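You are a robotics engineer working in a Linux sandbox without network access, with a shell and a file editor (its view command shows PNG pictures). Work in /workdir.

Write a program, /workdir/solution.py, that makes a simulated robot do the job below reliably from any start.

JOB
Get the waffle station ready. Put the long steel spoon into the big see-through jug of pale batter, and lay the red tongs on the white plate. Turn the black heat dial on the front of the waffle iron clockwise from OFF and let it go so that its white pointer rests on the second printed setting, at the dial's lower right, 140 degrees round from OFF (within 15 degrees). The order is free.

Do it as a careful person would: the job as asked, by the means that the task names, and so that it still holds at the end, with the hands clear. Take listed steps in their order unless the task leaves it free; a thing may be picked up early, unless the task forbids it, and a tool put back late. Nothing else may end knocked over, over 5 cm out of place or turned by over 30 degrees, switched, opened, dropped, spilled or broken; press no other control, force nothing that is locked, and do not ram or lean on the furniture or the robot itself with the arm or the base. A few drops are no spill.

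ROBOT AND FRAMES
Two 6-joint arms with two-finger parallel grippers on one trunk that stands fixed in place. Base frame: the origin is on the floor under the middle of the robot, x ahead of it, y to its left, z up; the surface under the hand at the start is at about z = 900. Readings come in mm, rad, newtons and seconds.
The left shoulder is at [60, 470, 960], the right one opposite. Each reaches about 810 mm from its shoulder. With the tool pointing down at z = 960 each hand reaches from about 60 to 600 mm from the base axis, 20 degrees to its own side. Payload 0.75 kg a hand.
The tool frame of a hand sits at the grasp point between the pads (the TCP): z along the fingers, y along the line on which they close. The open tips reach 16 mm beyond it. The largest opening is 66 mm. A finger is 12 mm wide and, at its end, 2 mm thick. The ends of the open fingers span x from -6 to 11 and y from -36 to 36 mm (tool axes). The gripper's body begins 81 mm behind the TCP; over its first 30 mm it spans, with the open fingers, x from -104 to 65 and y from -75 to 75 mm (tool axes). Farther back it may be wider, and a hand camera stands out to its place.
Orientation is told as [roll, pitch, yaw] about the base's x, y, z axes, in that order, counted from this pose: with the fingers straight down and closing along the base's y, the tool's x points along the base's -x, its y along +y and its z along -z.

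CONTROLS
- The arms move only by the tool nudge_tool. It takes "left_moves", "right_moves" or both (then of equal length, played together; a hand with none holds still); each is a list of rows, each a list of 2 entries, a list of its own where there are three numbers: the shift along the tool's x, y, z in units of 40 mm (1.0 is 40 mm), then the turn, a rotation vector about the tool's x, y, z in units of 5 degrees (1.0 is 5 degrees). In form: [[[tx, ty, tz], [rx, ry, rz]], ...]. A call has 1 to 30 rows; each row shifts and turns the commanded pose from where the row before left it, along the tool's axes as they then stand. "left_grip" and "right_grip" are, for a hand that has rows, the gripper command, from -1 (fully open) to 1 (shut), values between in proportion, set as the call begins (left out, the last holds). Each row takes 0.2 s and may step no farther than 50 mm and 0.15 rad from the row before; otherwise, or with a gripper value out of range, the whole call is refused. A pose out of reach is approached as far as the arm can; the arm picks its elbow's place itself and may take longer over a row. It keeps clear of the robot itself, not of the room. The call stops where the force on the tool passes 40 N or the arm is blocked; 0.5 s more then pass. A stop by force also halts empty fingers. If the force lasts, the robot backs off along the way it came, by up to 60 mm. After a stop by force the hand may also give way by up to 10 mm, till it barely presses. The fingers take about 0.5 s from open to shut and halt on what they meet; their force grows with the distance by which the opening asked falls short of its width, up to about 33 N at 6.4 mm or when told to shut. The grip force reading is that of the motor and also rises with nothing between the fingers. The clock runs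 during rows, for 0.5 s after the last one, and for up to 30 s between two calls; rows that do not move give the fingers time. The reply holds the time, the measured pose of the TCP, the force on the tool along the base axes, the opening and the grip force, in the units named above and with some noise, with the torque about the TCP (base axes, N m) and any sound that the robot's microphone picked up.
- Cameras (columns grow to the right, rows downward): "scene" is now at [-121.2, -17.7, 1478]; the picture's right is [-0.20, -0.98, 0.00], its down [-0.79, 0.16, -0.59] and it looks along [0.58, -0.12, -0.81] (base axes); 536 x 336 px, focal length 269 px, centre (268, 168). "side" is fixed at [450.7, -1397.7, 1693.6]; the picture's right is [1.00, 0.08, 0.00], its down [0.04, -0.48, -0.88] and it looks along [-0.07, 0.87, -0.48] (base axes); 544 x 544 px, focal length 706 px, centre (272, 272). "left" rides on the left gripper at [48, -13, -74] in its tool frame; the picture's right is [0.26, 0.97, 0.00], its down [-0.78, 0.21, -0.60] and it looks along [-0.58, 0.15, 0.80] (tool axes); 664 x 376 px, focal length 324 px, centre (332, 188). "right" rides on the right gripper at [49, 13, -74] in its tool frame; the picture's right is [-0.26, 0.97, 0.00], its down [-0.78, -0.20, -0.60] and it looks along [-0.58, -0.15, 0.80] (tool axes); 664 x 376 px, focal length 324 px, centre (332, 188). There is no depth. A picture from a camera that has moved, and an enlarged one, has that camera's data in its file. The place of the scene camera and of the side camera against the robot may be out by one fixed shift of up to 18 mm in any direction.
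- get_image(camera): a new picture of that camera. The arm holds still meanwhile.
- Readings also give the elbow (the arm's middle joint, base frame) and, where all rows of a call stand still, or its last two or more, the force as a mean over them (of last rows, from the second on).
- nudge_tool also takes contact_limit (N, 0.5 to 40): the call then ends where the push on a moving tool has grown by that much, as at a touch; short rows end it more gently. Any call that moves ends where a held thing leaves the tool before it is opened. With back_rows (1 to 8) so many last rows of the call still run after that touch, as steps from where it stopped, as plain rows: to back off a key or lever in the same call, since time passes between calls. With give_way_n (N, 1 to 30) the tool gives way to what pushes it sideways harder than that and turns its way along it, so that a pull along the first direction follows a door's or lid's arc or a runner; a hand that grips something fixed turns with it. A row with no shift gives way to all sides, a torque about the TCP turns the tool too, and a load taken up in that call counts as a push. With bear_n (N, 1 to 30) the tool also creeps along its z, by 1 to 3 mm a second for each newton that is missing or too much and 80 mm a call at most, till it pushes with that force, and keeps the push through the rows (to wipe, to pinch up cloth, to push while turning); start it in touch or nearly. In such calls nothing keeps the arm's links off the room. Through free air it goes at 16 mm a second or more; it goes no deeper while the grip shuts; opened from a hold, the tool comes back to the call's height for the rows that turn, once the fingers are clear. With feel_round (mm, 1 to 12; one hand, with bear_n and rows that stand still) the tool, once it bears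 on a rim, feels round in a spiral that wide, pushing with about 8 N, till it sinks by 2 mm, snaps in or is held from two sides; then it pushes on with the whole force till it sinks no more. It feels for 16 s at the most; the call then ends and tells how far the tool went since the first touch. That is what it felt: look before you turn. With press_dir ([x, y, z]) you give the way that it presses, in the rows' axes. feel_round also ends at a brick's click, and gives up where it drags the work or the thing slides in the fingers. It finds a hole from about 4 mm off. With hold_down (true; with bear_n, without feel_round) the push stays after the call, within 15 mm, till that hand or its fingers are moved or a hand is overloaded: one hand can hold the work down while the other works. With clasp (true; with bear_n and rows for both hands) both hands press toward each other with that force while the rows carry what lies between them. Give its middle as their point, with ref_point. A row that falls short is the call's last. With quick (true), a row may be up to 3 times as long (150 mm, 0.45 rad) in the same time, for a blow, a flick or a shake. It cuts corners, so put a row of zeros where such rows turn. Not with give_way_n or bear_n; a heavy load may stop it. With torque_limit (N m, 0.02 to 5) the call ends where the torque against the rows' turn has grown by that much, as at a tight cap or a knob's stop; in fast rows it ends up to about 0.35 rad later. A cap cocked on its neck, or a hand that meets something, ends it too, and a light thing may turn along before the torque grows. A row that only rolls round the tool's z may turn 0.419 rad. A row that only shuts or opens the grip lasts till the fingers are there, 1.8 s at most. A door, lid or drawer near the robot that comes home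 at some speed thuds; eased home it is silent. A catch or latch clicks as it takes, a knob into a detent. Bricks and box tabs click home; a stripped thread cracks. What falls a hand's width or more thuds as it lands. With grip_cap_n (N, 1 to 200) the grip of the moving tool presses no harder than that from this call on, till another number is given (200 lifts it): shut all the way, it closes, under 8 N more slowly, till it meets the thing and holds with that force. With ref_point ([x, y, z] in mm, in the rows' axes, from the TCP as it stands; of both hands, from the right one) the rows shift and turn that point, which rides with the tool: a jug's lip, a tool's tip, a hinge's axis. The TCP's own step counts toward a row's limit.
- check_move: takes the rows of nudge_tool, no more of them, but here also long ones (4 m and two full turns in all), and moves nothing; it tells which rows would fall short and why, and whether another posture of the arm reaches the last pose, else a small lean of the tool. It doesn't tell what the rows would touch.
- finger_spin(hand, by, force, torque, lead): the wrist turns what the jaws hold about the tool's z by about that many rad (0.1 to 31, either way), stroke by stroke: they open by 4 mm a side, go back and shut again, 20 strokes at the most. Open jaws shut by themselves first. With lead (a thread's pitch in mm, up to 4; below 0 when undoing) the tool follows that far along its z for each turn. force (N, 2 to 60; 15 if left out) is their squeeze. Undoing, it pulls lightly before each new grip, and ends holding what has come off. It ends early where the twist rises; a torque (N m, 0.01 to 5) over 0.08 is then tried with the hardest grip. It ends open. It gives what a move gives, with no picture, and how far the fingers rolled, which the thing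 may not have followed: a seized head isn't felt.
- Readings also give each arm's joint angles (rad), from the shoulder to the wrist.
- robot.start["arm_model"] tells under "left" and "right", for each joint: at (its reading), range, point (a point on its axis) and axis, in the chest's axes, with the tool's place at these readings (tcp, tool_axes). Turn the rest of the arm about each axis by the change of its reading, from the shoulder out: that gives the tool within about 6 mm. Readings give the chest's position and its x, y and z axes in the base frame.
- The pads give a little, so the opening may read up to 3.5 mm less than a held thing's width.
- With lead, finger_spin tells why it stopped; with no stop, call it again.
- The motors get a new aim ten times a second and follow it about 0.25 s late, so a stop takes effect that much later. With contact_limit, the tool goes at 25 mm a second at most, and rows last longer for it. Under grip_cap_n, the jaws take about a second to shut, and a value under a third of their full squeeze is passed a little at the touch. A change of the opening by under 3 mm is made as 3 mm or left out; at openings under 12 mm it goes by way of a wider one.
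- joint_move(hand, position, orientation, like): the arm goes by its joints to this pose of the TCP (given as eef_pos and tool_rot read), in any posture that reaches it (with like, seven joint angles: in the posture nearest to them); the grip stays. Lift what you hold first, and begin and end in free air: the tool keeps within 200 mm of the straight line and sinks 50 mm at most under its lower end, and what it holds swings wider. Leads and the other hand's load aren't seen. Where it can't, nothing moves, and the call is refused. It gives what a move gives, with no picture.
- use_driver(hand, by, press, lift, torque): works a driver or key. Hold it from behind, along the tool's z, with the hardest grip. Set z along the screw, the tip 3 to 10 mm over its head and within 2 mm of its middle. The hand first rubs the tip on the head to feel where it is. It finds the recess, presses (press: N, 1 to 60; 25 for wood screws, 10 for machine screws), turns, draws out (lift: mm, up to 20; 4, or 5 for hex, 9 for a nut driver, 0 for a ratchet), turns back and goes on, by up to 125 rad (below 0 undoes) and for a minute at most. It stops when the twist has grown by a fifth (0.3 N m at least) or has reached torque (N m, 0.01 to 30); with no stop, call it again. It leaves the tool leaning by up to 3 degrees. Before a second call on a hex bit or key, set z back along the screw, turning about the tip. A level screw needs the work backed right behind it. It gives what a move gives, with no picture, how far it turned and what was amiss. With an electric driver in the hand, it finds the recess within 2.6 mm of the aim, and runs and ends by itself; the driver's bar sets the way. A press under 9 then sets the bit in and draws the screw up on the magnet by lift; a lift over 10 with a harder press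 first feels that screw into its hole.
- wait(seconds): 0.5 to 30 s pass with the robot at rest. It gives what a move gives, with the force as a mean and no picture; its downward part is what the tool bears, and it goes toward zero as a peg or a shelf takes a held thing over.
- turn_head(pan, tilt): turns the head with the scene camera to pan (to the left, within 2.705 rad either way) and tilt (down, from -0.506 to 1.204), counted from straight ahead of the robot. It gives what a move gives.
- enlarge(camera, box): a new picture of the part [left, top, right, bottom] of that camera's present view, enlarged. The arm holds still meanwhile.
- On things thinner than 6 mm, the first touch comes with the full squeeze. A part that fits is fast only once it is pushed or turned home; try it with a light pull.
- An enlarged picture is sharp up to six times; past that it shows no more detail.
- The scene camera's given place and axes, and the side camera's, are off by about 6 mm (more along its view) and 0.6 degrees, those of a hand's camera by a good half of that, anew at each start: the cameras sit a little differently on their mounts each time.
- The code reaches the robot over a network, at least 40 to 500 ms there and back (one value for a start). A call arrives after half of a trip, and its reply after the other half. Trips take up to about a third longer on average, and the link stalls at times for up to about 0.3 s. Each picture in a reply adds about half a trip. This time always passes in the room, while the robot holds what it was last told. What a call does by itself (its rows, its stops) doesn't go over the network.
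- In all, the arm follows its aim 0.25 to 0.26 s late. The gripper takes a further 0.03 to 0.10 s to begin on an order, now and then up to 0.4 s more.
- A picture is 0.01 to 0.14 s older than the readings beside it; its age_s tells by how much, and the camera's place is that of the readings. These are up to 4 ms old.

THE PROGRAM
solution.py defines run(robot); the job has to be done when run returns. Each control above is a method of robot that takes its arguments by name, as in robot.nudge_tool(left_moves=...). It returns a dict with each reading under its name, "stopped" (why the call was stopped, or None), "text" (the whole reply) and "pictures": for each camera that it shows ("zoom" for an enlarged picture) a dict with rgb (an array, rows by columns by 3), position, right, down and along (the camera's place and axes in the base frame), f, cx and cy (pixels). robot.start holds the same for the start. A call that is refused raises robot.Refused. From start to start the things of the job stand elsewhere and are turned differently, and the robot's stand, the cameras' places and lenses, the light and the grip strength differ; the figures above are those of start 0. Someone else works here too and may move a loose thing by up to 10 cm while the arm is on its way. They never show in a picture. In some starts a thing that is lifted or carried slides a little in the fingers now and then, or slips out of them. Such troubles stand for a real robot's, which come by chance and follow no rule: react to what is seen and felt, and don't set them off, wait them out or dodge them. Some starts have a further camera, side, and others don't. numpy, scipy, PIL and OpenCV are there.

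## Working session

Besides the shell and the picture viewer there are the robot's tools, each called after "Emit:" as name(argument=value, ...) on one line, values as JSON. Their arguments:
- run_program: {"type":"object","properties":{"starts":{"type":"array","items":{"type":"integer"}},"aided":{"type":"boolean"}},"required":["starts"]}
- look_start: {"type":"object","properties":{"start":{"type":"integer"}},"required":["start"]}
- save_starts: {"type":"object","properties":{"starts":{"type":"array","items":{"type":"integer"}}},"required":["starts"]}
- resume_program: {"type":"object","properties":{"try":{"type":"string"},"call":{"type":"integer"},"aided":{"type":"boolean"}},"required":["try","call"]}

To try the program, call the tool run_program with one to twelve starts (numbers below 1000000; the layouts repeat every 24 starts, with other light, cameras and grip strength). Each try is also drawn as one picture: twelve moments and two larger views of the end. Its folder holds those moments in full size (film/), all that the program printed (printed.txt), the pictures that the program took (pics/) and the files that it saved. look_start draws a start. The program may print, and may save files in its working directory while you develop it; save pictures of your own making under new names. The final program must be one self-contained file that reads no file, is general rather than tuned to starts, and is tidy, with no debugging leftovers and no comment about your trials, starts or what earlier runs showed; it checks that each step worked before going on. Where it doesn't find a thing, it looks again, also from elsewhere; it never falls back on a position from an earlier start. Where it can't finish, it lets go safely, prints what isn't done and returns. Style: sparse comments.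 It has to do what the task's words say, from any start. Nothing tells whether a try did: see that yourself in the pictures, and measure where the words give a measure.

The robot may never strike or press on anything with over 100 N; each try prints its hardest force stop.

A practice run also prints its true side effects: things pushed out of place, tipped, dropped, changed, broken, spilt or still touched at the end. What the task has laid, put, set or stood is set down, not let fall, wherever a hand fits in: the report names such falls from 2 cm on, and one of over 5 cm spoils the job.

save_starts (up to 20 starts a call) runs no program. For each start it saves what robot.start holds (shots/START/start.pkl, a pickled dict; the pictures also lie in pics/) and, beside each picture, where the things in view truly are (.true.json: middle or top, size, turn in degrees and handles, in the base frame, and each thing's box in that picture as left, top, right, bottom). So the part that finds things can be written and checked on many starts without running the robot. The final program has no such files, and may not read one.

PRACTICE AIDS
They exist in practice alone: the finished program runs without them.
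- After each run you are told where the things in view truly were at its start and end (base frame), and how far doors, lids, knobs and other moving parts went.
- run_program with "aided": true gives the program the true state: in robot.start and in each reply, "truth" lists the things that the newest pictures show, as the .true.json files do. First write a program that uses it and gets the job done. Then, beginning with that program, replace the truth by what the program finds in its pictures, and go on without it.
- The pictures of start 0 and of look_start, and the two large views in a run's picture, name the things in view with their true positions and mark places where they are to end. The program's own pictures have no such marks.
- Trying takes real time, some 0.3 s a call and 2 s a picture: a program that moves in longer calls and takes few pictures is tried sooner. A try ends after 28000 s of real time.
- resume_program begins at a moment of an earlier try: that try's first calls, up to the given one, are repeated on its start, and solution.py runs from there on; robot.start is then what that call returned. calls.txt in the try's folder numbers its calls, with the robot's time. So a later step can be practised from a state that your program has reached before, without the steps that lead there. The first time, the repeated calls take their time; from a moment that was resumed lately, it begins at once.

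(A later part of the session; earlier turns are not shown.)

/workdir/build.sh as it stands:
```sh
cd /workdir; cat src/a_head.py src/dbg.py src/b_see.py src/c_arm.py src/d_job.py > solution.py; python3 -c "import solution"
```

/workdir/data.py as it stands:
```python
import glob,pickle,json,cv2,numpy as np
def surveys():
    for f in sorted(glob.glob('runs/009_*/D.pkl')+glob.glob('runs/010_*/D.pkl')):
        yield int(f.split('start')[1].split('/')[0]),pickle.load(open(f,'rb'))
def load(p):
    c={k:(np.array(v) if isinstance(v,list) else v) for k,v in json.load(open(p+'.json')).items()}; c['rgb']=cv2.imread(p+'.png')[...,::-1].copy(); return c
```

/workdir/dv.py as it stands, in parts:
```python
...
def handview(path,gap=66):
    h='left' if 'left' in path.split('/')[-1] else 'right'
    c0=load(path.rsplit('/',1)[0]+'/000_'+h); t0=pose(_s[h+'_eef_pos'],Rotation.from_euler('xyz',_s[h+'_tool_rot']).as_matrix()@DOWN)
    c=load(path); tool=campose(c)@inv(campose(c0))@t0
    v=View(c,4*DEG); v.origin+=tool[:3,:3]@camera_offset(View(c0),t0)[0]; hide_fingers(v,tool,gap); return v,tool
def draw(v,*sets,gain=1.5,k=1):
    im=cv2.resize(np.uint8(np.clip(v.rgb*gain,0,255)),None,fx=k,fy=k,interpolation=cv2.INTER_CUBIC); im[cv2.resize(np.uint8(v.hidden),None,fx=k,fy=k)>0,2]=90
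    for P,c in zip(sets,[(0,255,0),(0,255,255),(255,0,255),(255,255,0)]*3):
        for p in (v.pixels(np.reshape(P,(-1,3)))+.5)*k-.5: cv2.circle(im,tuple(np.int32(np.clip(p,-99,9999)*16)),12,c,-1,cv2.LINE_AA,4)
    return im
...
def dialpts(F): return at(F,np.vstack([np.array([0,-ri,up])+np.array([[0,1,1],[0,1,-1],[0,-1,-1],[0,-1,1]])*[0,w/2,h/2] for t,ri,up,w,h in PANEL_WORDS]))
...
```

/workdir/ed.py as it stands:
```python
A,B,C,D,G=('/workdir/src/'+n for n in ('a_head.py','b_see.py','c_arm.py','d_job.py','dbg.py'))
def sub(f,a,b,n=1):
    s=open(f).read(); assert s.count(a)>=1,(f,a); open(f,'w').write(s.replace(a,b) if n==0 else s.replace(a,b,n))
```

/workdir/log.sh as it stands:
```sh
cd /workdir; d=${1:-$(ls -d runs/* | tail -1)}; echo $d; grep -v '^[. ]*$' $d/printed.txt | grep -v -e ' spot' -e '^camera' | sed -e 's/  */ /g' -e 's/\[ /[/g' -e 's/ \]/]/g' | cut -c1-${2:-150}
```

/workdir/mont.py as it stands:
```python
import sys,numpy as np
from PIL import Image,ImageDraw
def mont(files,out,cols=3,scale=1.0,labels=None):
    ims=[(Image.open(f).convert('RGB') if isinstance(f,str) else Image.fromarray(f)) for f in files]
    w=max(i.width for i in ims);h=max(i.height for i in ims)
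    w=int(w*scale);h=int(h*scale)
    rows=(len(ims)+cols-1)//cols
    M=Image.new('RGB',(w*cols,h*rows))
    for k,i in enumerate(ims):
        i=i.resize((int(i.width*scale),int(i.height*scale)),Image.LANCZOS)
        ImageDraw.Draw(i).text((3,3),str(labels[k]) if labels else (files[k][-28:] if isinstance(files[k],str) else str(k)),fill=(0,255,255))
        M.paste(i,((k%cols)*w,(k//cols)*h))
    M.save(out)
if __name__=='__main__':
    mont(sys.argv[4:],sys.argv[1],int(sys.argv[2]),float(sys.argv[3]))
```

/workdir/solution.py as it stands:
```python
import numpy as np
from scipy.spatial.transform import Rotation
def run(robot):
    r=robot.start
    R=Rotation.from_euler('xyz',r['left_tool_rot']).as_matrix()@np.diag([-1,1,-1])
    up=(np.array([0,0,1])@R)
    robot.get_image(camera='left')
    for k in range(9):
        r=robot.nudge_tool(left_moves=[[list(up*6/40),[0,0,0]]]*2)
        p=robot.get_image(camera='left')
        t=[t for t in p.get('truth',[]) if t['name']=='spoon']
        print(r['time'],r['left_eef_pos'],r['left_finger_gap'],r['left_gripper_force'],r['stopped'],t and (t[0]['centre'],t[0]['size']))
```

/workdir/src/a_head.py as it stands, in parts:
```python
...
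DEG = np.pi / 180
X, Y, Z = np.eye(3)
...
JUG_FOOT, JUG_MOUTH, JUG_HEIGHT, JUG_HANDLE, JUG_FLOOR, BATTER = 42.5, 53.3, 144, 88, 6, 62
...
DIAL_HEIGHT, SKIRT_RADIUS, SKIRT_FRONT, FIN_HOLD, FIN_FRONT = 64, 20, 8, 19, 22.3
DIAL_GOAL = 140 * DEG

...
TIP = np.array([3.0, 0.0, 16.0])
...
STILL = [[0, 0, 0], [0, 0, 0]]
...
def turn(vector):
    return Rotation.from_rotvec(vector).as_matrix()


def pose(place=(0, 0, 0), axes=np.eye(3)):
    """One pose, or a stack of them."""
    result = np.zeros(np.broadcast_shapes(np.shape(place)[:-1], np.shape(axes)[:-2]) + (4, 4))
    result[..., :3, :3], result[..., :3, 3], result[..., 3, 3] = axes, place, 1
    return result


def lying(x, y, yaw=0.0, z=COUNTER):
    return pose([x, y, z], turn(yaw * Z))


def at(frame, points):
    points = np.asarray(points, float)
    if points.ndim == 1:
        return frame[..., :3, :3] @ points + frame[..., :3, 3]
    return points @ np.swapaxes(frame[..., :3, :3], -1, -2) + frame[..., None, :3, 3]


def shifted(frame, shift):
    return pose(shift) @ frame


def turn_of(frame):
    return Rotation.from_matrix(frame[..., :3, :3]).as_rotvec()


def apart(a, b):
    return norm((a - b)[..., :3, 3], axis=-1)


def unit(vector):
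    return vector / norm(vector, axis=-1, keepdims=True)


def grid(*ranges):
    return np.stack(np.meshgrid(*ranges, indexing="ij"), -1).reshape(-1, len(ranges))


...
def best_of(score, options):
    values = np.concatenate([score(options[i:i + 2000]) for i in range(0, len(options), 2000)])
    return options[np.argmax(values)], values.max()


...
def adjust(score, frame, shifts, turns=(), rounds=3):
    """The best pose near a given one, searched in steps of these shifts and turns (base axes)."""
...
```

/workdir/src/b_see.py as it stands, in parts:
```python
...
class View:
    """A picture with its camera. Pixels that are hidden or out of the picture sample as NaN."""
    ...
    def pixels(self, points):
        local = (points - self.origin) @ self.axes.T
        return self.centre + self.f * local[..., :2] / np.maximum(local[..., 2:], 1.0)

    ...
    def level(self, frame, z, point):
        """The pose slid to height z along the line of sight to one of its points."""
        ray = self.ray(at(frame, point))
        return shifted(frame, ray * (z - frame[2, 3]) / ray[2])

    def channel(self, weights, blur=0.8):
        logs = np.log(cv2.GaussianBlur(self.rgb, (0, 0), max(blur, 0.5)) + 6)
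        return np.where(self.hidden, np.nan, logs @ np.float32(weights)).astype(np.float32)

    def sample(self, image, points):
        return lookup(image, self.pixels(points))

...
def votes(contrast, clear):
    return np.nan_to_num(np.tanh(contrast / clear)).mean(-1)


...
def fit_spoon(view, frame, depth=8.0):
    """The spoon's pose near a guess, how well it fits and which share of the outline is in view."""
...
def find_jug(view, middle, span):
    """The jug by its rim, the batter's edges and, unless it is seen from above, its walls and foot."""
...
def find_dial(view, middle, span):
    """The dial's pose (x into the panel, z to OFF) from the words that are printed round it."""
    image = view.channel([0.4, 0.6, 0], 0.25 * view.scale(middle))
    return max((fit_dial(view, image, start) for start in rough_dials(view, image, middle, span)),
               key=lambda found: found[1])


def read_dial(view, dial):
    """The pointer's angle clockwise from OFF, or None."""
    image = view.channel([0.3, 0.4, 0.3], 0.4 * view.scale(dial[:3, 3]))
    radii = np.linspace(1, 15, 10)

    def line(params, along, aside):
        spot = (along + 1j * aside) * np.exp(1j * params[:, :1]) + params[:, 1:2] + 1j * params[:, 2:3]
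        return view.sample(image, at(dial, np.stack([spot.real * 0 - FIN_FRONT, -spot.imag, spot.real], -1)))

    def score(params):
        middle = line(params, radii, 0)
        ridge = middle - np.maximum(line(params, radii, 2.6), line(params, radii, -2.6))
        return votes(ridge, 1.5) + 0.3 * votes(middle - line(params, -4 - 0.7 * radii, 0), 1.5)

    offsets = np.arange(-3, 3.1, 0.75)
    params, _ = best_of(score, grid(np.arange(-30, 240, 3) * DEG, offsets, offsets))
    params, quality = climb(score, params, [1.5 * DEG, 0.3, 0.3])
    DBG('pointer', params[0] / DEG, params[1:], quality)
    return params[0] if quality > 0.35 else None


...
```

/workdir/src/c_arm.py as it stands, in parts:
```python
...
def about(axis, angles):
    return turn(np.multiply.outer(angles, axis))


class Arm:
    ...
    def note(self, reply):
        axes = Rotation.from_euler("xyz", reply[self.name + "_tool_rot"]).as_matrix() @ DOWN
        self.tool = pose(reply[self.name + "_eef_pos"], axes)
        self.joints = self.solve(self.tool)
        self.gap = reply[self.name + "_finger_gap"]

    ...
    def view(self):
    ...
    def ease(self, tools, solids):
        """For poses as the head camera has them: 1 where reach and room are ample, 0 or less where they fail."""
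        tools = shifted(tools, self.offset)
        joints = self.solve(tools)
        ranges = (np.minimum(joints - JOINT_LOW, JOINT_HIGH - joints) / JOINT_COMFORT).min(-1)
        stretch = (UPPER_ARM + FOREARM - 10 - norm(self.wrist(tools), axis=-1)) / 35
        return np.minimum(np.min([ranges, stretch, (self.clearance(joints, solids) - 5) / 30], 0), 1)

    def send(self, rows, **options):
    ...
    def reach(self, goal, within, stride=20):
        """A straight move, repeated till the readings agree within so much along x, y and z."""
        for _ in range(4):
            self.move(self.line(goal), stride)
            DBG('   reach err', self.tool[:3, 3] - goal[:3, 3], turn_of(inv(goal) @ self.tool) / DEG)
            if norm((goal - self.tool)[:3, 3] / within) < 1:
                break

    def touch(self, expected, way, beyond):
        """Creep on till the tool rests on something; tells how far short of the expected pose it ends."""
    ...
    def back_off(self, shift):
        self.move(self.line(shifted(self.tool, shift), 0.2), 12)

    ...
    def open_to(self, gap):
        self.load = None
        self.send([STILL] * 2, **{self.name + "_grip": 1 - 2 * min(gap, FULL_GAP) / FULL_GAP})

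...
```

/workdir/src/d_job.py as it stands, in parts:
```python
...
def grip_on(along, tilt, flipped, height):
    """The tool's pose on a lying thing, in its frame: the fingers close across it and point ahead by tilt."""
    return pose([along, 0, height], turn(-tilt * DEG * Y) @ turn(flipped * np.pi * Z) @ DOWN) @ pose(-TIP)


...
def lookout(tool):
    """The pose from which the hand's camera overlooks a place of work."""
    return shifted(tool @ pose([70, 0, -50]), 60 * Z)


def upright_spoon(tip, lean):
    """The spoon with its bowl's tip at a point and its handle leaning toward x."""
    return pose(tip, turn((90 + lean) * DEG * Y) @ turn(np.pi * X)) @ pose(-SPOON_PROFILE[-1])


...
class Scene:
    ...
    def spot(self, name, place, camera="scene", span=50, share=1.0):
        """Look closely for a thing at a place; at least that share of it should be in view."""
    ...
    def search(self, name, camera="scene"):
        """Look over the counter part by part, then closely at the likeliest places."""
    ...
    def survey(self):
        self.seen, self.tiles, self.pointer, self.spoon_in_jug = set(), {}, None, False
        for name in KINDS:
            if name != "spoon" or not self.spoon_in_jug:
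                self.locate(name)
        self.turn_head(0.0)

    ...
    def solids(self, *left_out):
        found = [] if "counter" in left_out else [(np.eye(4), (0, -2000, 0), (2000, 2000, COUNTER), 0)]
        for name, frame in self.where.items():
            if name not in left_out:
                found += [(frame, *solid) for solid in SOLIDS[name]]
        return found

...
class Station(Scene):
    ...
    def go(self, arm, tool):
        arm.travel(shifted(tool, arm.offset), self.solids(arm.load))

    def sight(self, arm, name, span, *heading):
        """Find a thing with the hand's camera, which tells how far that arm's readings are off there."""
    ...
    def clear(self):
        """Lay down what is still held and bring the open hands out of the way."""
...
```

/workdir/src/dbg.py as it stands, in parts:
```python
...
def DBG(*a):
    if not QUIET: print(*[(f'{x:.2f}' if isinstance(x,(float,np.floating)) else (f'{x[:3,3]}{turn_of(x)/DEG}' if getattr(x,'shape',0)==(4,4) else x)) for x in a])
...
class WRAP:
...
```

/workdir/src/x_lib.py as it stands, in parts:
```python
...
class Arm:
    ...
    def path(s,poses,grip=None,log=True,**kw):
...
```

Emit:
resume_program(try="019_start1", call=105, aided=true)

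```text
start 1: the program ran to its end; ended at 200 s after 19 calls; force stops 0; side effects: dessert spoon is still touched; picture: runs/020_start1/film.png
truly, at the start (base frame, mm): spoon middle [390.0, 195.0, 909.0], turned 66.0 degrees; batter jug middle [592.0, 273.0, 973.0], turned 17.0 degrees; tongs middle [300.0, -151.0, 915.0], turned -123.0 degrees; side plate middle [361.0, -463.0, 910.0], turned -11.0 degrees; waffle heat dial middle [532.0, 31.0, 964.0], turned to 0.0 degrees (shut 0.0, open 210.0); blender speed dial middle [650.0, 721.0, 1066.0], turned to 0.0 degrees (shut 0.0, open 120.0)
truly, at the end (base frame, mm): spoon middle [382.0, 192.0, 960.0], turned 73.0 degrees; batter jug middle [592.0, 273.0, 973.0], turned 17.0 degrees; tongs middle [351.0, -487.0, 932.0], turned -180.0 degrees; side plate middle [361.0, -463.0, 910.0], turned -11.0 degrees; waffle heat dial middle [532.0, 31.0, 964.0], turned to 141.0 degrees (shut 0.0, open 210.0); top counter unit drawer middle [452.0, -99.0, 779.0], slid to 0.0 (shut 0.0, open 475.0); waffle iron lid middle [711.0, -68.0, 1127.0], turned to -0.0 degrees (shut 0.0, open 86.0); second counter unit drawer middle [452.0, -99.0, 635.0], slid to 0.0 (shut 0.0, open 475.0)
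truly, parts that move: waffle heat dial turns from 0 (shut) to 210 (open) degrees: 0 at the start, 0 to 161.4 on the way, 141 at the end; blender speed dial turns from 0 (shut) to 120 (open) degrees: 0 at the start, 0 to 0 on the way, 0 at the end; top counter unit drawer slides from 0 (shut) to 475 (open) mm: 0 at the start, 0 to 0 on the way, 0 at the end; second counter unit drawer slides from 0 (shut) to 475 (open) mm: 0 at the start, 0 to 0 on the way, 0 at the end; waffle iron lid turns from 0 (shut) to 86 (open) degrees: -0 at the start, -0 to -0 on the way, -0 at the end
185.8 [352.0, 150.8, 908.4] 10.1 21.1 None ([388.0, 200.0, 909.0], [189.0, 39.0, 18.0])
187.5 [352.0, 151.6, 917.3] 1.3 20.8 None ([386.0, 202.0, 914.0], [189.0, 39.0, 18.0])
189.2 [351.1, 152.2, 922.6] 1.3 20.7 None ([385.0, 202.0, 917.0], [189.0, 39.0, 18.0])
190.8 [351.2, 151.5, 933.6] 1.3 20.2 None ([385.0, 202.0, 923.0], [189.0, 39.0, 18.0])
192.5 [351.7, 150.3, 945.0] 1.3 20.8 None ([385.0, 200.0, 929.0], [189.0, 39.0, 18.0])
194.1 [351.9, 149.6, 957.4] 1.3 20.8 None ([384.0, 198.0, 936.0], [189.0, 39.0, 18.0])
195.8 [352.5, 148.9, 968.9] 1.3 20.8 None ([384.0, 196.0, 942.0], [189.0, 39.0, 18.0])
197.4 [352.4, 149.0, 981.6] 1.3 21.1 None ([382.0, 194.0, 949.0], [189.0, 39.0, 18.0])
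199.1 [353.4, 148.0, 993.0] 1.3 21.3 None ([382.0, 192.0, 960.0], [189.0, 39.0, 18.0])
```

```bash
cd /workdir && d=$(ls -d runs/* | tail -1); echo $d; python3 mont.py v/a.png 3 0.7 $(ls $d/pics/*left.png | tail -10 | head -6)
```

```text
runs/020_start1
```

View /workdir/v/a.png

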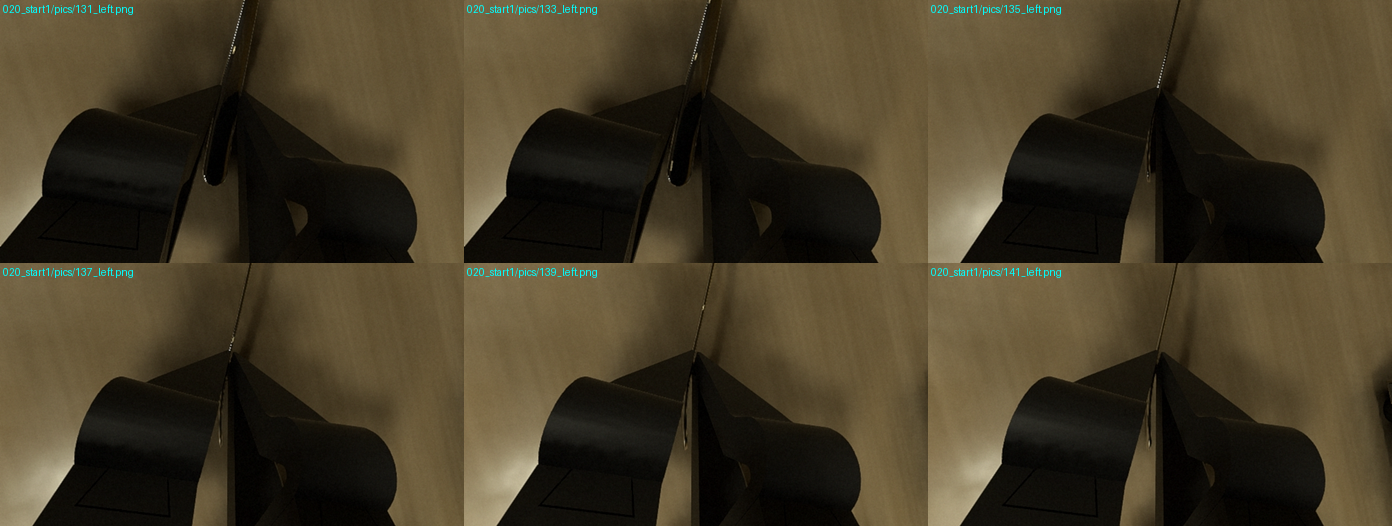

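```bash
cd /workdir && cat > src/x_spoon.py <<'E'

def run(robot):
    global QUIET
    QUIET=True
    st=Station(WRAP(robot)); st.clear(); st.survey(); arm=st.arms[0]
    out=[]
    for along,force,rolls in TESTS:
      for roll in rolls:
        try:
            known=st.where['spoon']; g0=grip_on(along,33,1,2)
            st.go(arm,lookout(known@g0))
            frame=st.sight(arm,'spoon',60,turn_of(known)[2]); st.where['spoon']=known=pose(known[:3,3],frame[:3,:3])
            far=known[:3,3]+arm.offset; z0=arm.tool[2,3]
            arm.reach(pose(far+36*Z,frame[:3,:3])@g0,(8,8,10))
            v=arm.view(); frame,q,_=fit_spoon(v,frame,0); frame=v.level(frame,900,at(g0,TIP)+9*Z)
            est=((at(frame,[along,0,0])-at(pose(far,known[:3,:3]),[along,0,0]))@frame[:3,1])/(z0-arm.tool[2,3])/DEG
            tool=frame@pose(axes=turn(roll*DEG*X))@g0
            arm.open_to(32); arm.reach(shifted(tool,10*Z),(4,4,9)); arm.touch(tool,-Z,24); low=arm.tool
            arm.send([STILL]*8,grip_cap_n=force,left_grip=1); g1=arm.gap
            r=robot.nudge_tool(left_moves=[[list(Z@arm.tool[:3,:3]*0.25),[0,0,0]]]*6); arm.note(r)
            p=robot.get_image(camera='left'); t=[t for t in p['truth'] if t['name']=='spoon'][0]
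            print(f'a{along} f{force} r{roll} est{est:.1f} gap {g1} {arm.gap} F{r["left_gripper_force"]} sag {arm.tool[2,3]-low[2,3]-(t["centre"][2]-909):.0f}')
            arm.reach(shifted(low,8*Z),8); arm.touch(low,-Z,10); arm.open_to(20); arm.back_off(30*Z); arm.open_to(66)
        except Trouble as e:
            print(along,force,roll,str(e)[:60]); arm.open_to(66)
TESTS=[(-40,200,(-4,4,-8,8)),(-40,10,(-4,4,-8,8)),(-25,200,(-4,4,-8,8)),(-10,200,(-4,4,-8,8))]
E
cat src/a_head.py src/dbg.py src/b_see.py src/c_arm.py src/d_job.py src/x_spoon.py > solution.py; bash log.sh runs/019_start17 130 | grep -m1 -A22 stroke | grep -v -e travel; ls runs/019_start17/pics | grep right.png | tr '\n' ' '; sed -n 58,66p runs/019_start17/calls.txt
```

```text
 stroke 0.03 right -20 34 [180. 320.]
 #50 t87.0 r 30 {} [410.6 -76.5 1070.6] F [-6. -17. -3.] gap 66.00 0.00 0.00
 #51 t88.1 r 2 {} [425.7 -38.4 1010.7] F [-8. -20. -1.] gap 66.00 0.00 0.00
 sight dial 0.64 [536.5 -75.9 941.8][0.9 3.2 -0.4] [15.9 -13.8 -22.2]
 stroke 0.03 right -20 34 [180. 320.]
 #53 t90.6 r 3 {} [492.2 -56. 993.6] F [-14. -22. -2.] gap 66.00 0.00 0.00
 sight dial 0.36 [536.6 -71.3 949.2][1.9 2.8 0.4] [16. -9.2 -14.8]
 #55 t92.6 r 2 {'_grip': 0.27} [493.3 -54.3 992.7] F [-9. -14. -1.] gap 23.80 0.10 0.00
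 #56 t93.6 r 1 {} [487.9 -60.9 973.9] F [14. 25. 0.] gap 23.80 0.10 0.00
 #57 t94.7 r 2 {} [488.7 -60.6 969.1] F [9. 19. 2.] gap 23.80 0.10 0.00
 #58 t95.9 r 2 {} [496.3 -65.5 964.7] F [-1. 2. 6.] gap 23.80 0.10 0.00
 reach err [-1.2 -1.1 2.1] [0.1 0.1 0.1]
 #59 t97.1 r 2 {} [505.6 -70.1 952.3] F [-8. -11. 1.] gap 23.80 0.10 0.00
 on fin [-0.9 -2.6 -3.]
 #60 t99.9 r 6 {'cap_n': 10.0, '_grip': 1.0} [506.5 -69.6 950.1] F [-7. -8. 2.] gap 10.00 16.70 0.10
 #61 t102.5 r 20 {} [504.7 -58.4 953.1] F [0. 1. 0.] gap 0.00 23.50 stopped in row 9 (right hand): the held thing left the tool; t
 turn err [-5.4 8.1 -6.2] [0. -1.2 -79.9]
 #62 t103.9 r 2 {'_grip': 0.15} [504.1 -59.2 951.1] F [-6. -11. -3.] gap 28.10 0.00 0.00
 #63 t106.3 r 8 {} [460.4 -46.9 1002.] F [13. 23. -0.] gap 28.10 0.00 0.00
 #64 t112.6 r 26 {} [233.3 -562.5 1176.1] F [9. -4. 8.] gap 28.10 0.10 0.00
000_right.png 021_right.png 023_right.png 036_right.png 040_right.png 042_right.png 067_right.png 069_right.png 093_right.png 095_right.png 118_right.png 120_right.png 182_right.png 184_right.png 204_right.png 206_right.png 225_right.png 227_right.png 58 93.6 s nudge_tool
59 94.7 s nudge_tool
60 95.9 s nudge_tool
61 97.1 s nudge_tool
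62 99.9 s nudge_tool
63 102.5 s nudge_tool
64 103.9 s nudge_tool
65 106.3 s nudge_tool
66 112.6 s nudge_tool
```

Emit:
run_program(starts=[1], aided=true)

```text
start 1: the program ran to its end; ended at 461 s after 309 calls; force stops 0; side effects: none; picture: runs/021_start1/film.png
truly, at the start (base frame, mm): spoon middle [390.0, 195.0, 909.0], turned 66.0 degrees; batter jug middle [592.0, 273.0, 973.0], turned 17.0 degrees; tongs middle [300.0, -151.0, 915.0], turned -123.0 degrees; side plate middle [361.0, -463.0, 910.0], turned -11.0 degrees; waffle heat dial middle [532.0, 31.0, 964.0], turned to 0.0 degrees (shut 0.0, open 210.0); blender speed dial middle [650.0, 721.0, 1066.0], turned to 0.0 degrees (shut 0.0, open 120.0)
truly, at the end (base frame, mm): spoon middle [335.0, 286.0, 909.0], turned 83.0 degrees; batter jug middle [592.0, 273.0, 973.0], turned 17.0 degrees; tongs middle [300.0, -151.0, 915.0], turned -123.0 degrees; side plate middle [361.0, -463.0, 910.0], turned -11.0 degrees; waffle heat dial middle [532.0, 31.0, 964.0], turned to 0.0 degrees (shut 0.0, open 210.0)
truly, parts that move: waffle heat dial turns from 0 (shut) to 210 (open) degrees: 0 at the start, 0 to 0 on the way, 0 at the end; blender speed dial turns from 0 (shut) to 120 (open) degrees: 0 at the start, 0 to 0 on the way, 0 at the end; top counter unit drawer slides from 0 (shut) to 475 (open) mm: 0 at the start, 0 to 0 on the way, 0 at the end; waffle iron lid turns from 0 (shut) to 86 (open) degrees: -0 at the start, -0 to -0 on the way, -0 at the end; second counter unit drawer slides from 0 (shut) to 475 (open) mm: 0 at the start, 0 to 0 on the way, 0 at the end; right counter cupboard door turns from 0 (shut) to 108 (open) degrees: 0 at the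 start, 0 to 0 on the way, 0 at the end
a-40 f200 r-4 est7.2 gap 0.0 0.0 F16.5 sag 38
a-40 f200 r4 est0.6 gap 11.7 11.4 F20.7 sag 20
a-40 f200 r-8 est-1.7 gap 0.0 0.0 F16.2 sag 41
a-40 f200 r8 est-2.3 gap 10.4 10.4 F21.3 sag 17
a-40 f10 r-4 est-1.3 gap 1.8 1.8 F11.2 sag -4
a-40 f10 r4 est-2.5 gap 10.7 0.0 F4.6 sag 29
a-40 f10 r-8 est-1.7 gap 2.1 1.8 F10.8 sag 0
a-40 f10 r8 est-4.5 gap 10.7 10.7 F9.5 sag 17
a-25 f200 r-4 est-3.1 gap 9.1 1.8 F20.5 sag -2
a-25 f200 r4 est-5.5 gap 8.8 8.8 F21.0 sag -2
a-25 f200 r-8 est-5.2 gap 1.8 1.8 F21.5 sag -5
a-25 f200 r8 est-5.8 gap 8.6 8.6 F20.9 sag -2
a-10 f200 r-4 est-5.6 gap 7.8 7.8 F20.6 sag -2
a-10 f200 r4 est-4.9 gap 7.5 1.6 F20.9 sag -4
-10 200 -8 the hand's camera does not find the spoon
-10 200 8 the hand's camera does not find the spoon
```

```bash
cd /workdir && d=runs/021_start1; python3 mont.py v/a.png 6 0.35 $(ls $d/pics/*left.png | tail -n +2 | awk 'NR%3==1 || NR%3==0' | head -30)
```

```text
(no output)
```

View /workdir/v/a.png

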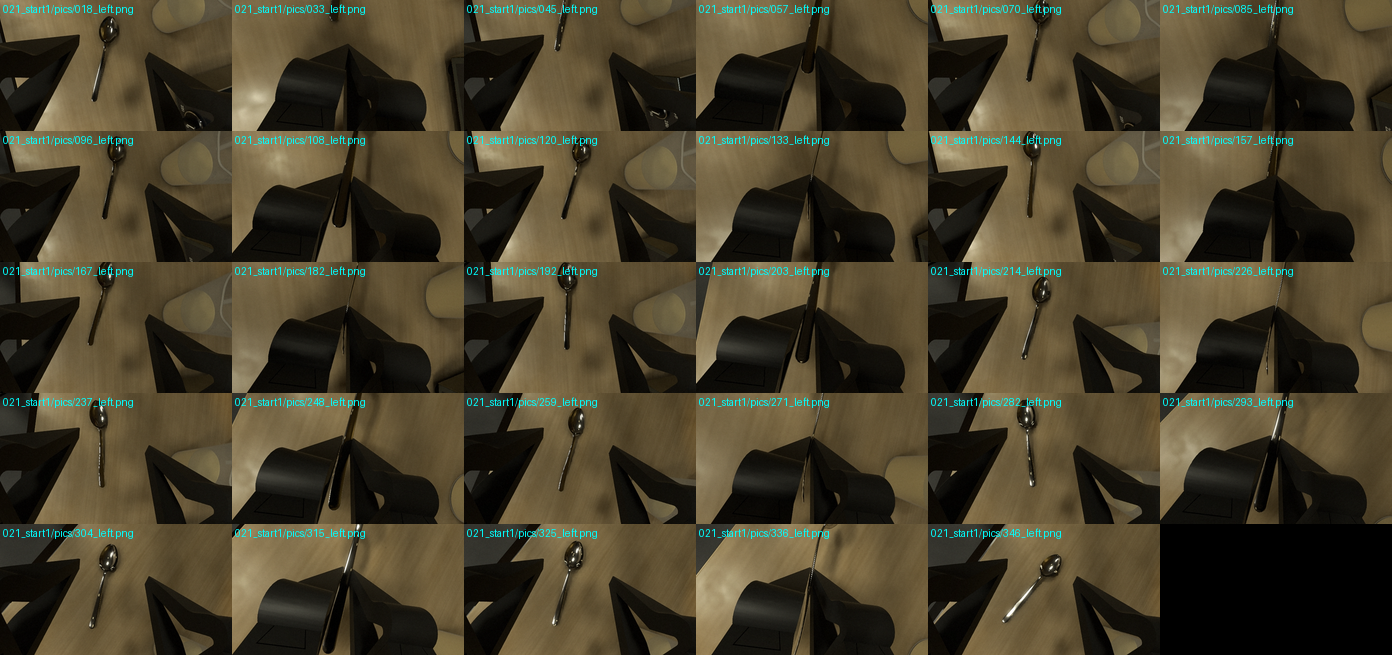

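```bash
cd /workdir && bash build.sh && cat > t17.py <<'E'
from dv import *
from data import surveys
S.QUIET=True
class R: start=pickle.load(open('shots/0/start.pkl','rb'))
st=Station(R); arm=st.arms[0]; ims=[]
IN=upright_spoon([-26,0,JUG_FLOOR],25); UP=upright_spoon([0,0,JUG_HEIGHT+35],10)
for i,D in surveys():
    T=D['truth']; L=lambda n: lying(*T[n]['centre'][:2],T[n]['yaw']*DEG)
    J=L('batter jug')@pose([-16,0,0])
    st.where={'dial':pose(T['waffle heat dial']['pivot']),'jug':pose(J[:3,3])}
    az=st.where['jug']@pose(axes=about(Z,np.arange(-180,180,20)*DEG)); s=''
    for t,f in ((33,1),(40,0)):
        g=grip_on(-20,t,f,2); so=st.solids('jug')
        e=np.minimum(arm.ease(az@IN@g,so),arm.ease(az@UP@g,so)); s+=' '+''.join('.' if x<0 else str(min(9,int(x*10))) for x in e)
    if i%2: print(i%24,J[:2,3].round(),T['batter jug']['yaw'],s)
    if len(ims)<12:
        v=View(D['batter jug']); F,q=find_jug(v,J[:3,3],50); F=pose(F[:3,3],J[:3,:3])
        im=draw(v,at(F,[[55,0,130],[68,0,130],[80,0,126],[83,0,110],[82,0,85],[81,0,60],[-66,0,144]]),gain=1.6,k=1)
        c=v.pixels(at(F,[0,0,85])).astype(int); ims.append(np.ascontiguousarray(np.pad(im,((200,200),(200,200),(0,0)))[c[1]+50:c[1]+350,c[0]+50:c[0]+350]))
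mont(ims,'v/a.png',6,0.78)
print((az[9]@IN@grip_on(-20,33,1,2))[:3])
E
python3 t17.py
```

```text
1 [577. 268.] 17.0  .......564........ ..................
3 [551. 287.] 93.0  ......59995....... ......15.50.......
5 [532. 308.] -163.0  .....1999992...... ......59.96.......
7 [571. 448.] -43.0  ......089997...... .......48.72......
9 [527. 503.] 95.0  ......69999991.... ......399.996.....
11 [510. 327.] 162.0  .....6999998...... .....399.995......
13 [540. 300.] -28.0  ......899980...... ......38.84.......
15 [504. 405.] 101.0  .....79999998..... .....49950995.....
17 [580. 264.] -129.0  .......463........ ..................
19 [567. 301.] 50.0  ......28993....... .......3.3........
21 [555. 323.] 6.0  ......599980...... ......16.83.......
23 [513. 465.] 28.0  .....299999992.... .....0899.998.....
[[  -0.8   -0.     0.5  537.3]
 [   0.     1.     0.   465.5]
 [  -0.5    0.    -0.8 1020.7]]
```

View /workdir/v/a.png

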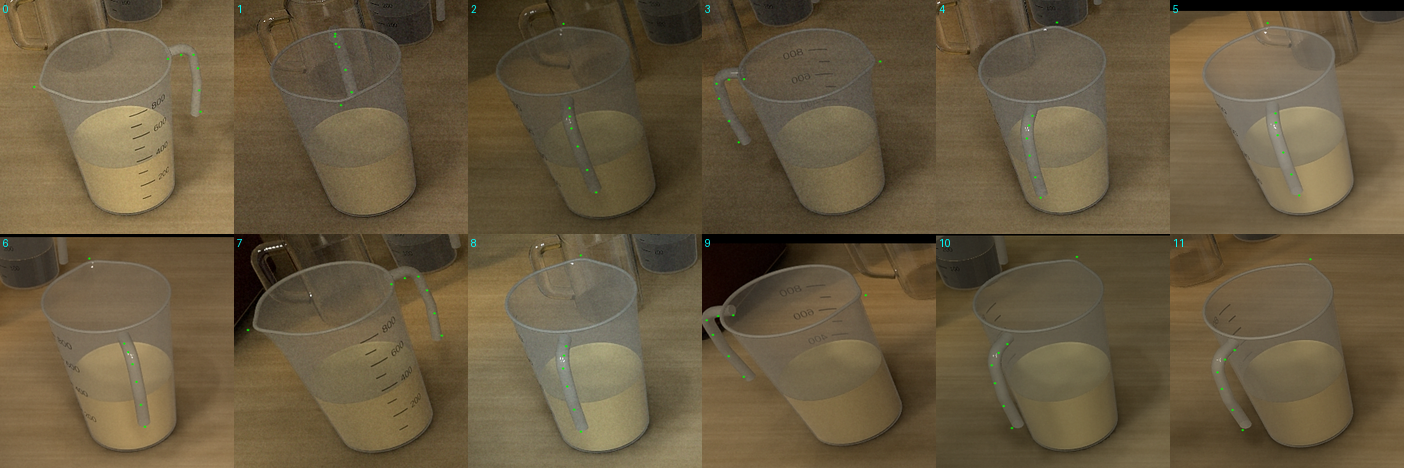

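```bash
cd /workdir && cat > solution.py <<'E'
import numpy as np
def run(robot):
    robot.get_image(camera='right')
    for k in range(5):
        r=robot.nudge_tool(right_moves=[[[0,0,0],[0,0,1.3]]]*2,ref_point=[3,0,12.5])
        p=robot.get_image(camera='right')
        t=[t for t in p.get('truth',[]) if t['name']=='waffle heat dial']
        print(r['right_eef_pos'],r['right_wrist_force'],r['right_finger_gap'],r['right_gripper_force'],str(r['stopped'])[:50],t and (t[0]['now']))
E
```

```text
(no output)
```

Emit:
resume_program(try="019_start17", call=62, aided=true)

```text
start 17: the program ran to its end; ended at 109 s after 11 calls; force stops 0; side effects: none; picture: runs/022_start17/film.png
truly, at the start (base frame, mm): spoon middle [339.0, 196.0, 909.0], turned -4.0 degrees; batter jug middle [570.0, 252.0, 973.0], turned -129.0 degrees; tongs middle [342.0, 2.0, 915.0], turned -172.0 degrees; side plate middle [348.0, -241.0, 910.0], turned 11.0 degrees; waffle heat dial middle [532.0, -69.0, 964.0], turned to 0.0 degrees (shut 0.0, open 210.0); blender speed dial middle [650.0, 621.0, 1066.0], turned to 0.0 degrees (shut 0.0, open 120.0); pulse key middle [655.0, 691.0, 1059.0], slid to -0.0 (shut 0.0, open 2.0)
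truly, at the end (base frame, mm): spoon middle [339.0, 196.0, 909.0], turned -4.0 degrees; batter jug middle [570.0, 252.0, 973.0], turned -129.0 degrees; tongs middle [326.0, -234.0, 932.0], turned 90.0 degrees; side plate middle [348.0, -241.0, 910.0], turned 12.0 degrees; waffle heat dial middle [532.0, -69.0, 964.0], turned to 0.0 degrees (shut 0.0, open 210.0); top counter unit drawer middle [452.0, -199.0, 779.0], slid to 0.0 (shut 0.0, open 475.0); waffle iron lid middle [711.0, -168.0, 1127.0], turned to -0.0 degrees (shut 0.0, open 86.0); waffle iron middle [742.0, -168.0, 1040.0], turned -90.0 degrees; second counter unit drawer middle [452.0, -199.0, 635.0], slid to 0.0 (shut 0.0, open 475.0); blender speed dial middle [650.0, 621.0, 1066.0], turned to 0.0 degrees (shut 0.0, open 120.0)
truly, parts that move: waffle heat dial turns from 0 (shut) to 210 (open) degrees: 0 at the start, 0 to 20.2 on the way, 0 at the end; blender speed dial turns from 0 (shut) to 120 (open) degrees: 0 at the start, 0 to 0 on the way, 0 at the end; pulse key slides from 0 (shut) to 2 (open) mm: -0 at the start, -0 to -0 on the way, -0 at the end; top counter unit drawer slides from 0 (shut) to 475 (open) mm: 0 at the start, 0 to 0 on the way, 0 at the end; second counter unit drawer slides from 0 (shut) to 475 (open) mm: 0 at the start, 0 to 0 on the way, 0 at the end; waffle iron lid turns from 0 (shut) to 86 (open) degrees: -0 at the start, -0 to -0 on the way, -0 at the end
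[506.5, -66.7, 950.2] [-14.7, -20.9, 1.0] 10.5 10.3 None 11.0
[505.5, -64.0, 950.8] [-13.0, -16.3, -0.3] 10.0 8.7 None 20.2
[503.6, -60.3, 951.9] [-2.8, 1.6, 2.1] 1.4 3.7 None -0.0
[502.9, -59.8, 951.8] [-7.0, -11.4, -2.4] 0.0 23.5 stopped in row 1 (right hand): the held thing left 0.0
[503.2, -59.6, 953.2] [-10.2, -16.2, -2.5] 0.0 23.4 None 0.0
```

```bash
cd /workdir && bash build.sh; d=$(ls -d runs/* | tail -1); cat > t15.py <<E
from dv import *
S.QUIET=True
ims=[]
for p in ('040','042'):
    v,t=handview(f'runs/019_start17/pics/{p}_right'); F,q=find_dial(v,np.array([536,-72,946.]),20); print(q,F[:3,3],turn_of(F)/DEG,(inv(t)@F)[:3,3])
    a=np.linspace(0,6.28,20)
    ims.append(draw(v,dialpts(F),at(F,np.c_[a*0-8,20*np.cos(a),20*np.sin(a)]),at(F,grid([-22.3],[-4.5,4.5],[-19,0,19]))))
for p in sorted(glob.glob('$d/pics/*right.png'))[-6:-2]: ims.append(np.uint8(np.clip(load(p[:-4])['rgb']*2.2,0,255)))
mont(ims,'v/a.png',2,.95)
E
python3 t15.py
```

```text
Traceback (most recent call last):
  File "/workdir/t15.py", line 5, in <module>
    v,t=handview(f'runs/019_start17/pics/{p}_right'); F,q=find_dial(v,np.array([536,-72,946.]),20); print(q,F[:3,3],turn_of(F)/DEG,(inv(t)@F)[:3,3])
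                                                                                                            ~^^^^^^
TypeError: 'NoneType' object is not subscriptable
```

View /workdir/v/a.png

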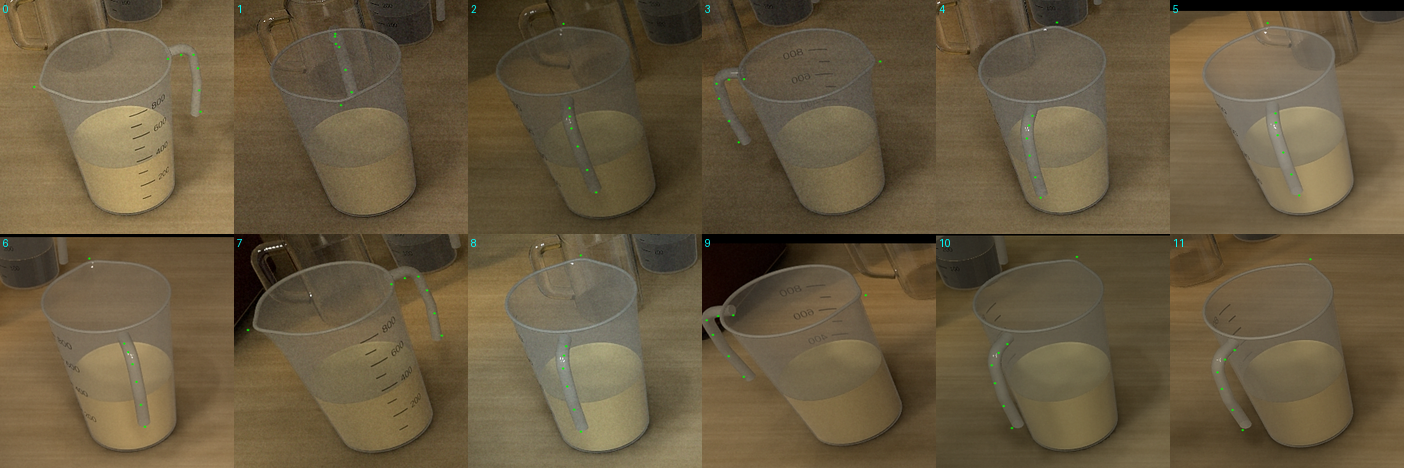

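```bash
cd /workdir && sed -i "s/('040','042')/('067','069')/" t15.py && python3 t15.py
```

```text
0.6363636363636364 [536.7 -76.3 941.8] [ 0.9  3.1 -0.3] [-23.5  -2.9 133.6]
0.36363636363636365 [536.9 -71.6 949.1] [1.9 2.9 0.4] [-5.7 -0.  64.5]
```

View /workdir/v/a.png

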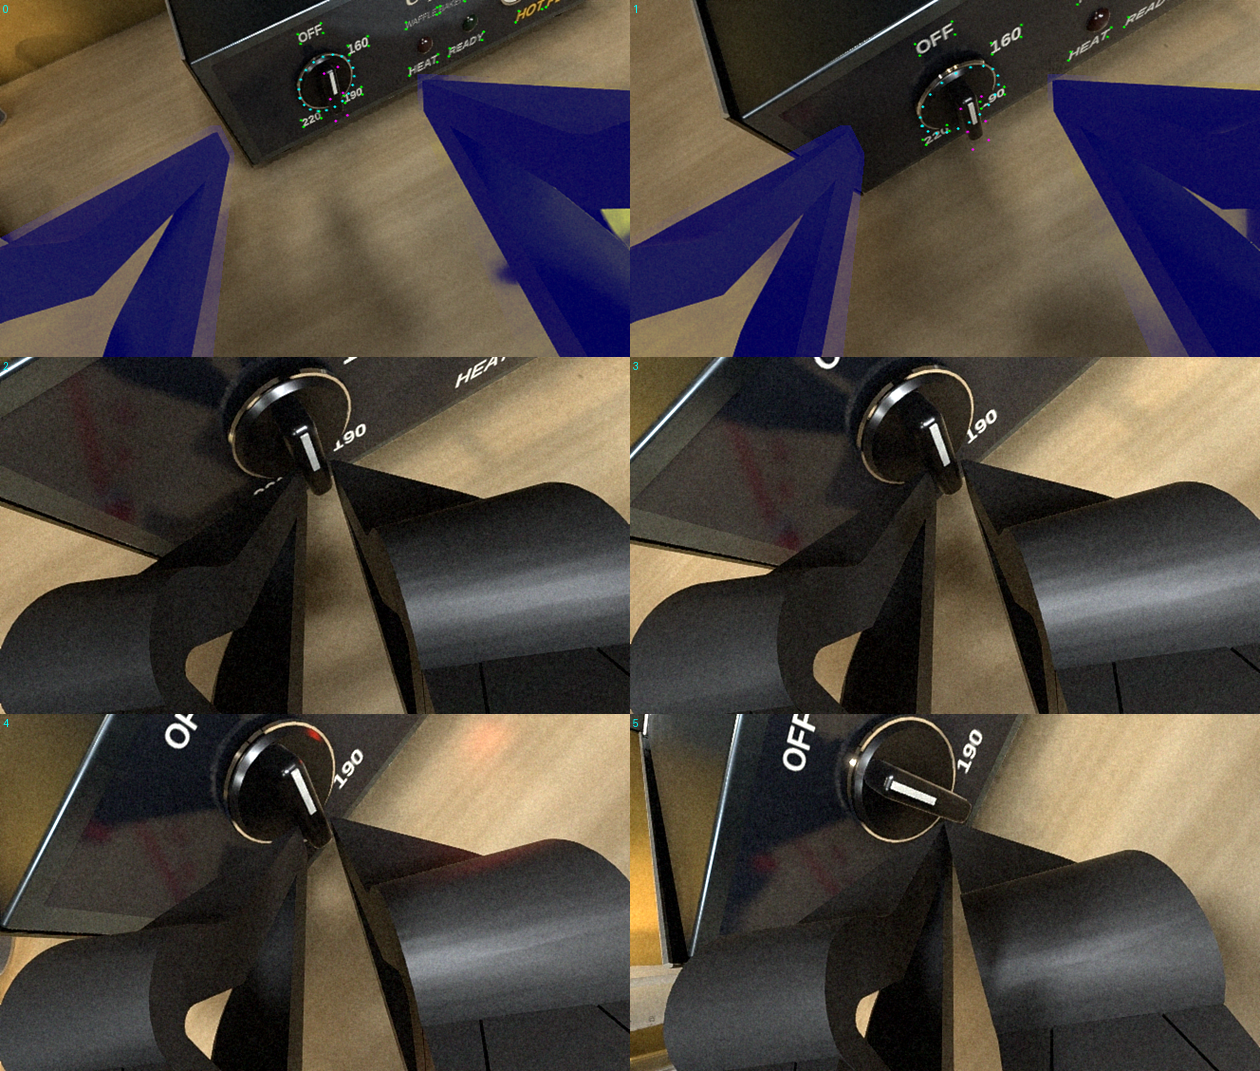

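```bash
cd /workdir && python3 - <<'E'
from ed import *
sub(B,'''def read_dial(''','''def fit_knob(view, dial, pointer):
    """The dial's pose from close by, by its white pointer and the bright ring round its skirt, or None."""
    scale, ray = view.scale(dial[:3, 3]), view.ray(dial[:3, 3])
    soft, sharp = (view.channel([0.3, 0.4, 0.3], blur * scale) for blur in (0.8, 0.35))
    around, along = np.exp(1j * np.arange(0, 360, 8) * DEG), np.exp(1j * pointer)
    radii = np.linspace(*POINTER, 9)

    def parts(frames, image):
        def tone(spots, out):
            return view.sample(image, at(frames, dial_face(spots, out)))

        outer, ring, inner = (tone((SKIRT_RADIUS + step) * around, SKIRT_FRONT) for step in (2, 0, -2))
        left, line, right = (tone((radii + 1j * step) * along, FIN_FRONT) for step in (-2.6, 0, 2.6))
        ends = line[:, [0, -1]] - tone(np.add(POINTER, [-2.5, 2.5]) * along, FIN_FRONT)
        return (votes(ring - 0.7 * inner - 0.3 * outer, 1.2), votes(line - np.maximum(left, right), 1.5),
                0.5 * votes(ends, 1.5))

    steps = np.arange(-15, 15.1, 0.75)
    sideways = unit(np.cross(ray, Z))
    axes = np.array([sideways, np.cross(ray, sideways), ray])
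    dial, _ = best_of(lambda f: sum(parts(f, soft)), shifted(dial, grid(steps, steps, [-8, -4, 0, 4, 8]) @ axes))
    dial = adjust(lambda f: sum(parts(f, sharp)), dial, axes * [[0.4], [0.4], [1.5]])
    ring, line, _ = parts(dial[None], sharp)
    DBG(' knob', ring[0], line[0], _[0])
    return dial if ring[0] > 0.15 and line[0] > 0.4 else None


def read_dial(''')
sub(B,'''def fit_knob(''','''def dial_face(spots, out):
    """Points that far out from the panel, from complex numbers: up + right * 1j."""
    return np.stack([np.full(spots.shape, -out), -spots.imag, spots.real], -1)


def fit_knob(''')
sub(B,"at(dial, np.stack([spot.real * 0 - FIN_FRONT, -spot.imag, spot.real], -1))","at(dial, dial_face(spot, FIN_FRONT))")
sub(A,"DIAL_GOAL = 140 * DEG","POINTER = (1.0, 14.0)\nDIAL_GOAL = 140 * DEG")
E
bash build.sh; cat > t18.py <<'E'
from dv import *
import re,os
S.QUIET=True
if not os.path.exists('near.pkl'):
    out=[]
    for d in sorted(glob.glob('runs/01[6-9]*')):
        L=[]; now=0
        for l in open(d+'/printed.txt'):
            m=re.search(r'gap [0-9.]+ [0-9.]+ +(-?[0-9.]+)',l)
            if m: now=float(m.group(1))
            if 'sight dial' in l and '[' in l: L.append((now,[np.array(x.split(),float) for x in re.findall(r'\[([^\]]*)\]',l)]))
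        for p in sorted(glob.glob(d+'/pics/*t.png'))[2:]:
            c=load(p[:-4])
            if not L or norm(c['position']-L[0][1][0])>260 or c['position'][2]>1125: continue
            v,t=handview(p[:-4])
            if t[0,2]<0.6: continue
            F,q=find_dial(v,L[0][1][0],20)
            if F is None or norm(F[:3,3]-L[0][1][0])>2: continue
            now,_=L.pop(0)
            if apart(F,t)<90: out.append((p,v,t,F,far,now))
            far=F
    pickle.dump(out,open('near.pkl','wb'))
out=pickle.load(open('near.pkl','rb')); ims=[]; prof=[]; ring=[]
for p,v,t,F,far,now in out:
    q=[]; S.DBG=lambda *a: q.extend(a[1:])
    K=fit_knob(v,far,now*DEG)
    print(p[5:17],p[-9:-4],round(now),'flip' if t[2,0]>0 else '',np.round(np.array(q)*100),None if K is None else (K-F)[:3,3])
    if K is not None:
        g=v.channel([.3,.4,.3]); prof.append(v.sample(g,at(K,dial_face(np.arange(-4,20)*np.exp(1j*now*DEG),FIN_FRONT))[None])[0])
print(np.nanmean(prof,0))
E
python3 t18.py
```

```text
016_start13/ _left 0  [65. 82. 23.] [ 6.5 -0.3 -0.1]
016_start13/ _left 150  [48. 81. 35.] [ 8.6  1.  -1.4]
016_start13/ _left 150  [55. 81. 27.] [ 7.7  1.1 -1.4]
017_start0/p _left 0  [55. 86. 34.] [ 4.9 -0.3  0.1]
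017_start1/p _left 0  [45. 86. 38.] [ 5.9 -1.  -0.2]
017_start14/ _left 0  [ 3. -0.  4.] None
017_start14/ _left 0  [53. 85. 24.] [ 5.2 -0.4  0.1]
017_start17/ _left 0  [57. 85. 31.] [5.4 0.3 0.1]
017_start17/ _left 0  [44. 88. 40.] [3.7 0.1 0.4]
017_start17/ right 148  [48. 78. 43.] [ 6.7  1.1 -0.8]
017_start2/p _left 0  [56. 88. 34.] [ 5.6  0.2 -0.2]
017_start5/p _left 0  [63. 84. 20.] [ 6.   0.1 -0.3]
018_start1/p _left 0  [48. 84. 29.] [ 7.1 -1.4 -0.3]
018_start14/ right 0  [ 5. -0.  4.] None
018_start14/ right 0  [55. 85. 26.] [ 6.3 -0.7 -0.4]
018_start17/ _left 0  [45. 87. 41.] [4.7 0.3 0.5]
018_start17/ _left 0  [44. 86. 41.] [3.7 0.3 0.6]
018_start17/ _left 0  [49. 85. 36.] [4.8 0.4 0.3]
018_start19/ _left 0  [61. 84. 28.] [ 5.9  0.4 -0.5]
018_start19/ _left 0  [58. 85. 29.] [ 6.1  0.3 -0.5]
018_start19/ _left 0  [67. 84. 21.] [ 6.8  0.2 -0.8]
018_start5/p _left 0  [56. 82. 17.] [ 6.1  0.2 -0.2]
019_start1/p _left 0  [60. 85. 28.] [ 5.7  0.2 -0.9]
019_start1/p _left 161  [56. 87. 40.] [ 6.7  1.2 -1.2]
019_start14/ right 0 flip [29. 80. 21.] [ 3.4 -0.1 -1.2]
019_start14/ _left 30  [57. 73. 39.] [ 9.8 -2.  -3.4]
019_start14/ _left 30  [62. 73. 23.] [ 5.5 -1.4 -0.2]
019_start17/ right 0 flip [31. 71. 24.] [ 3.7 -0.7 -3.4]
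019_start17/ right 0 flip [32. 69. 21.] [ 3.8 -0.7 -3.1]
019_start17/ right 0 flip [24. 66. 31.] [-0.1 -1.   3.6]
019_start17/ right 29 flip [10. 82. 39.] None
019_start17/ right 19 flip [32. 67. 31.] [ 3.8 -0.5 -2.8]
019_start17/ right 18 flip [33. 66. 31.] [ 4.1 -0.5 -3.2]
019_start19/ right 0 flip [28. 82. 33.] [ 1.1 -0.7  1.2]
019_start5/p _left 0  [57. 83. 25.] [ 5.4 -0.  -0.5]
[3.1 3.1 3.2 3.4 4.1 4.7 4.8 4.8 4.8 4.8 4.8 4.8 4.8 4.8 4.8 4.8 4.8 4.8 4.8 4.8 4.4 3.5 3.5 3.5]
```

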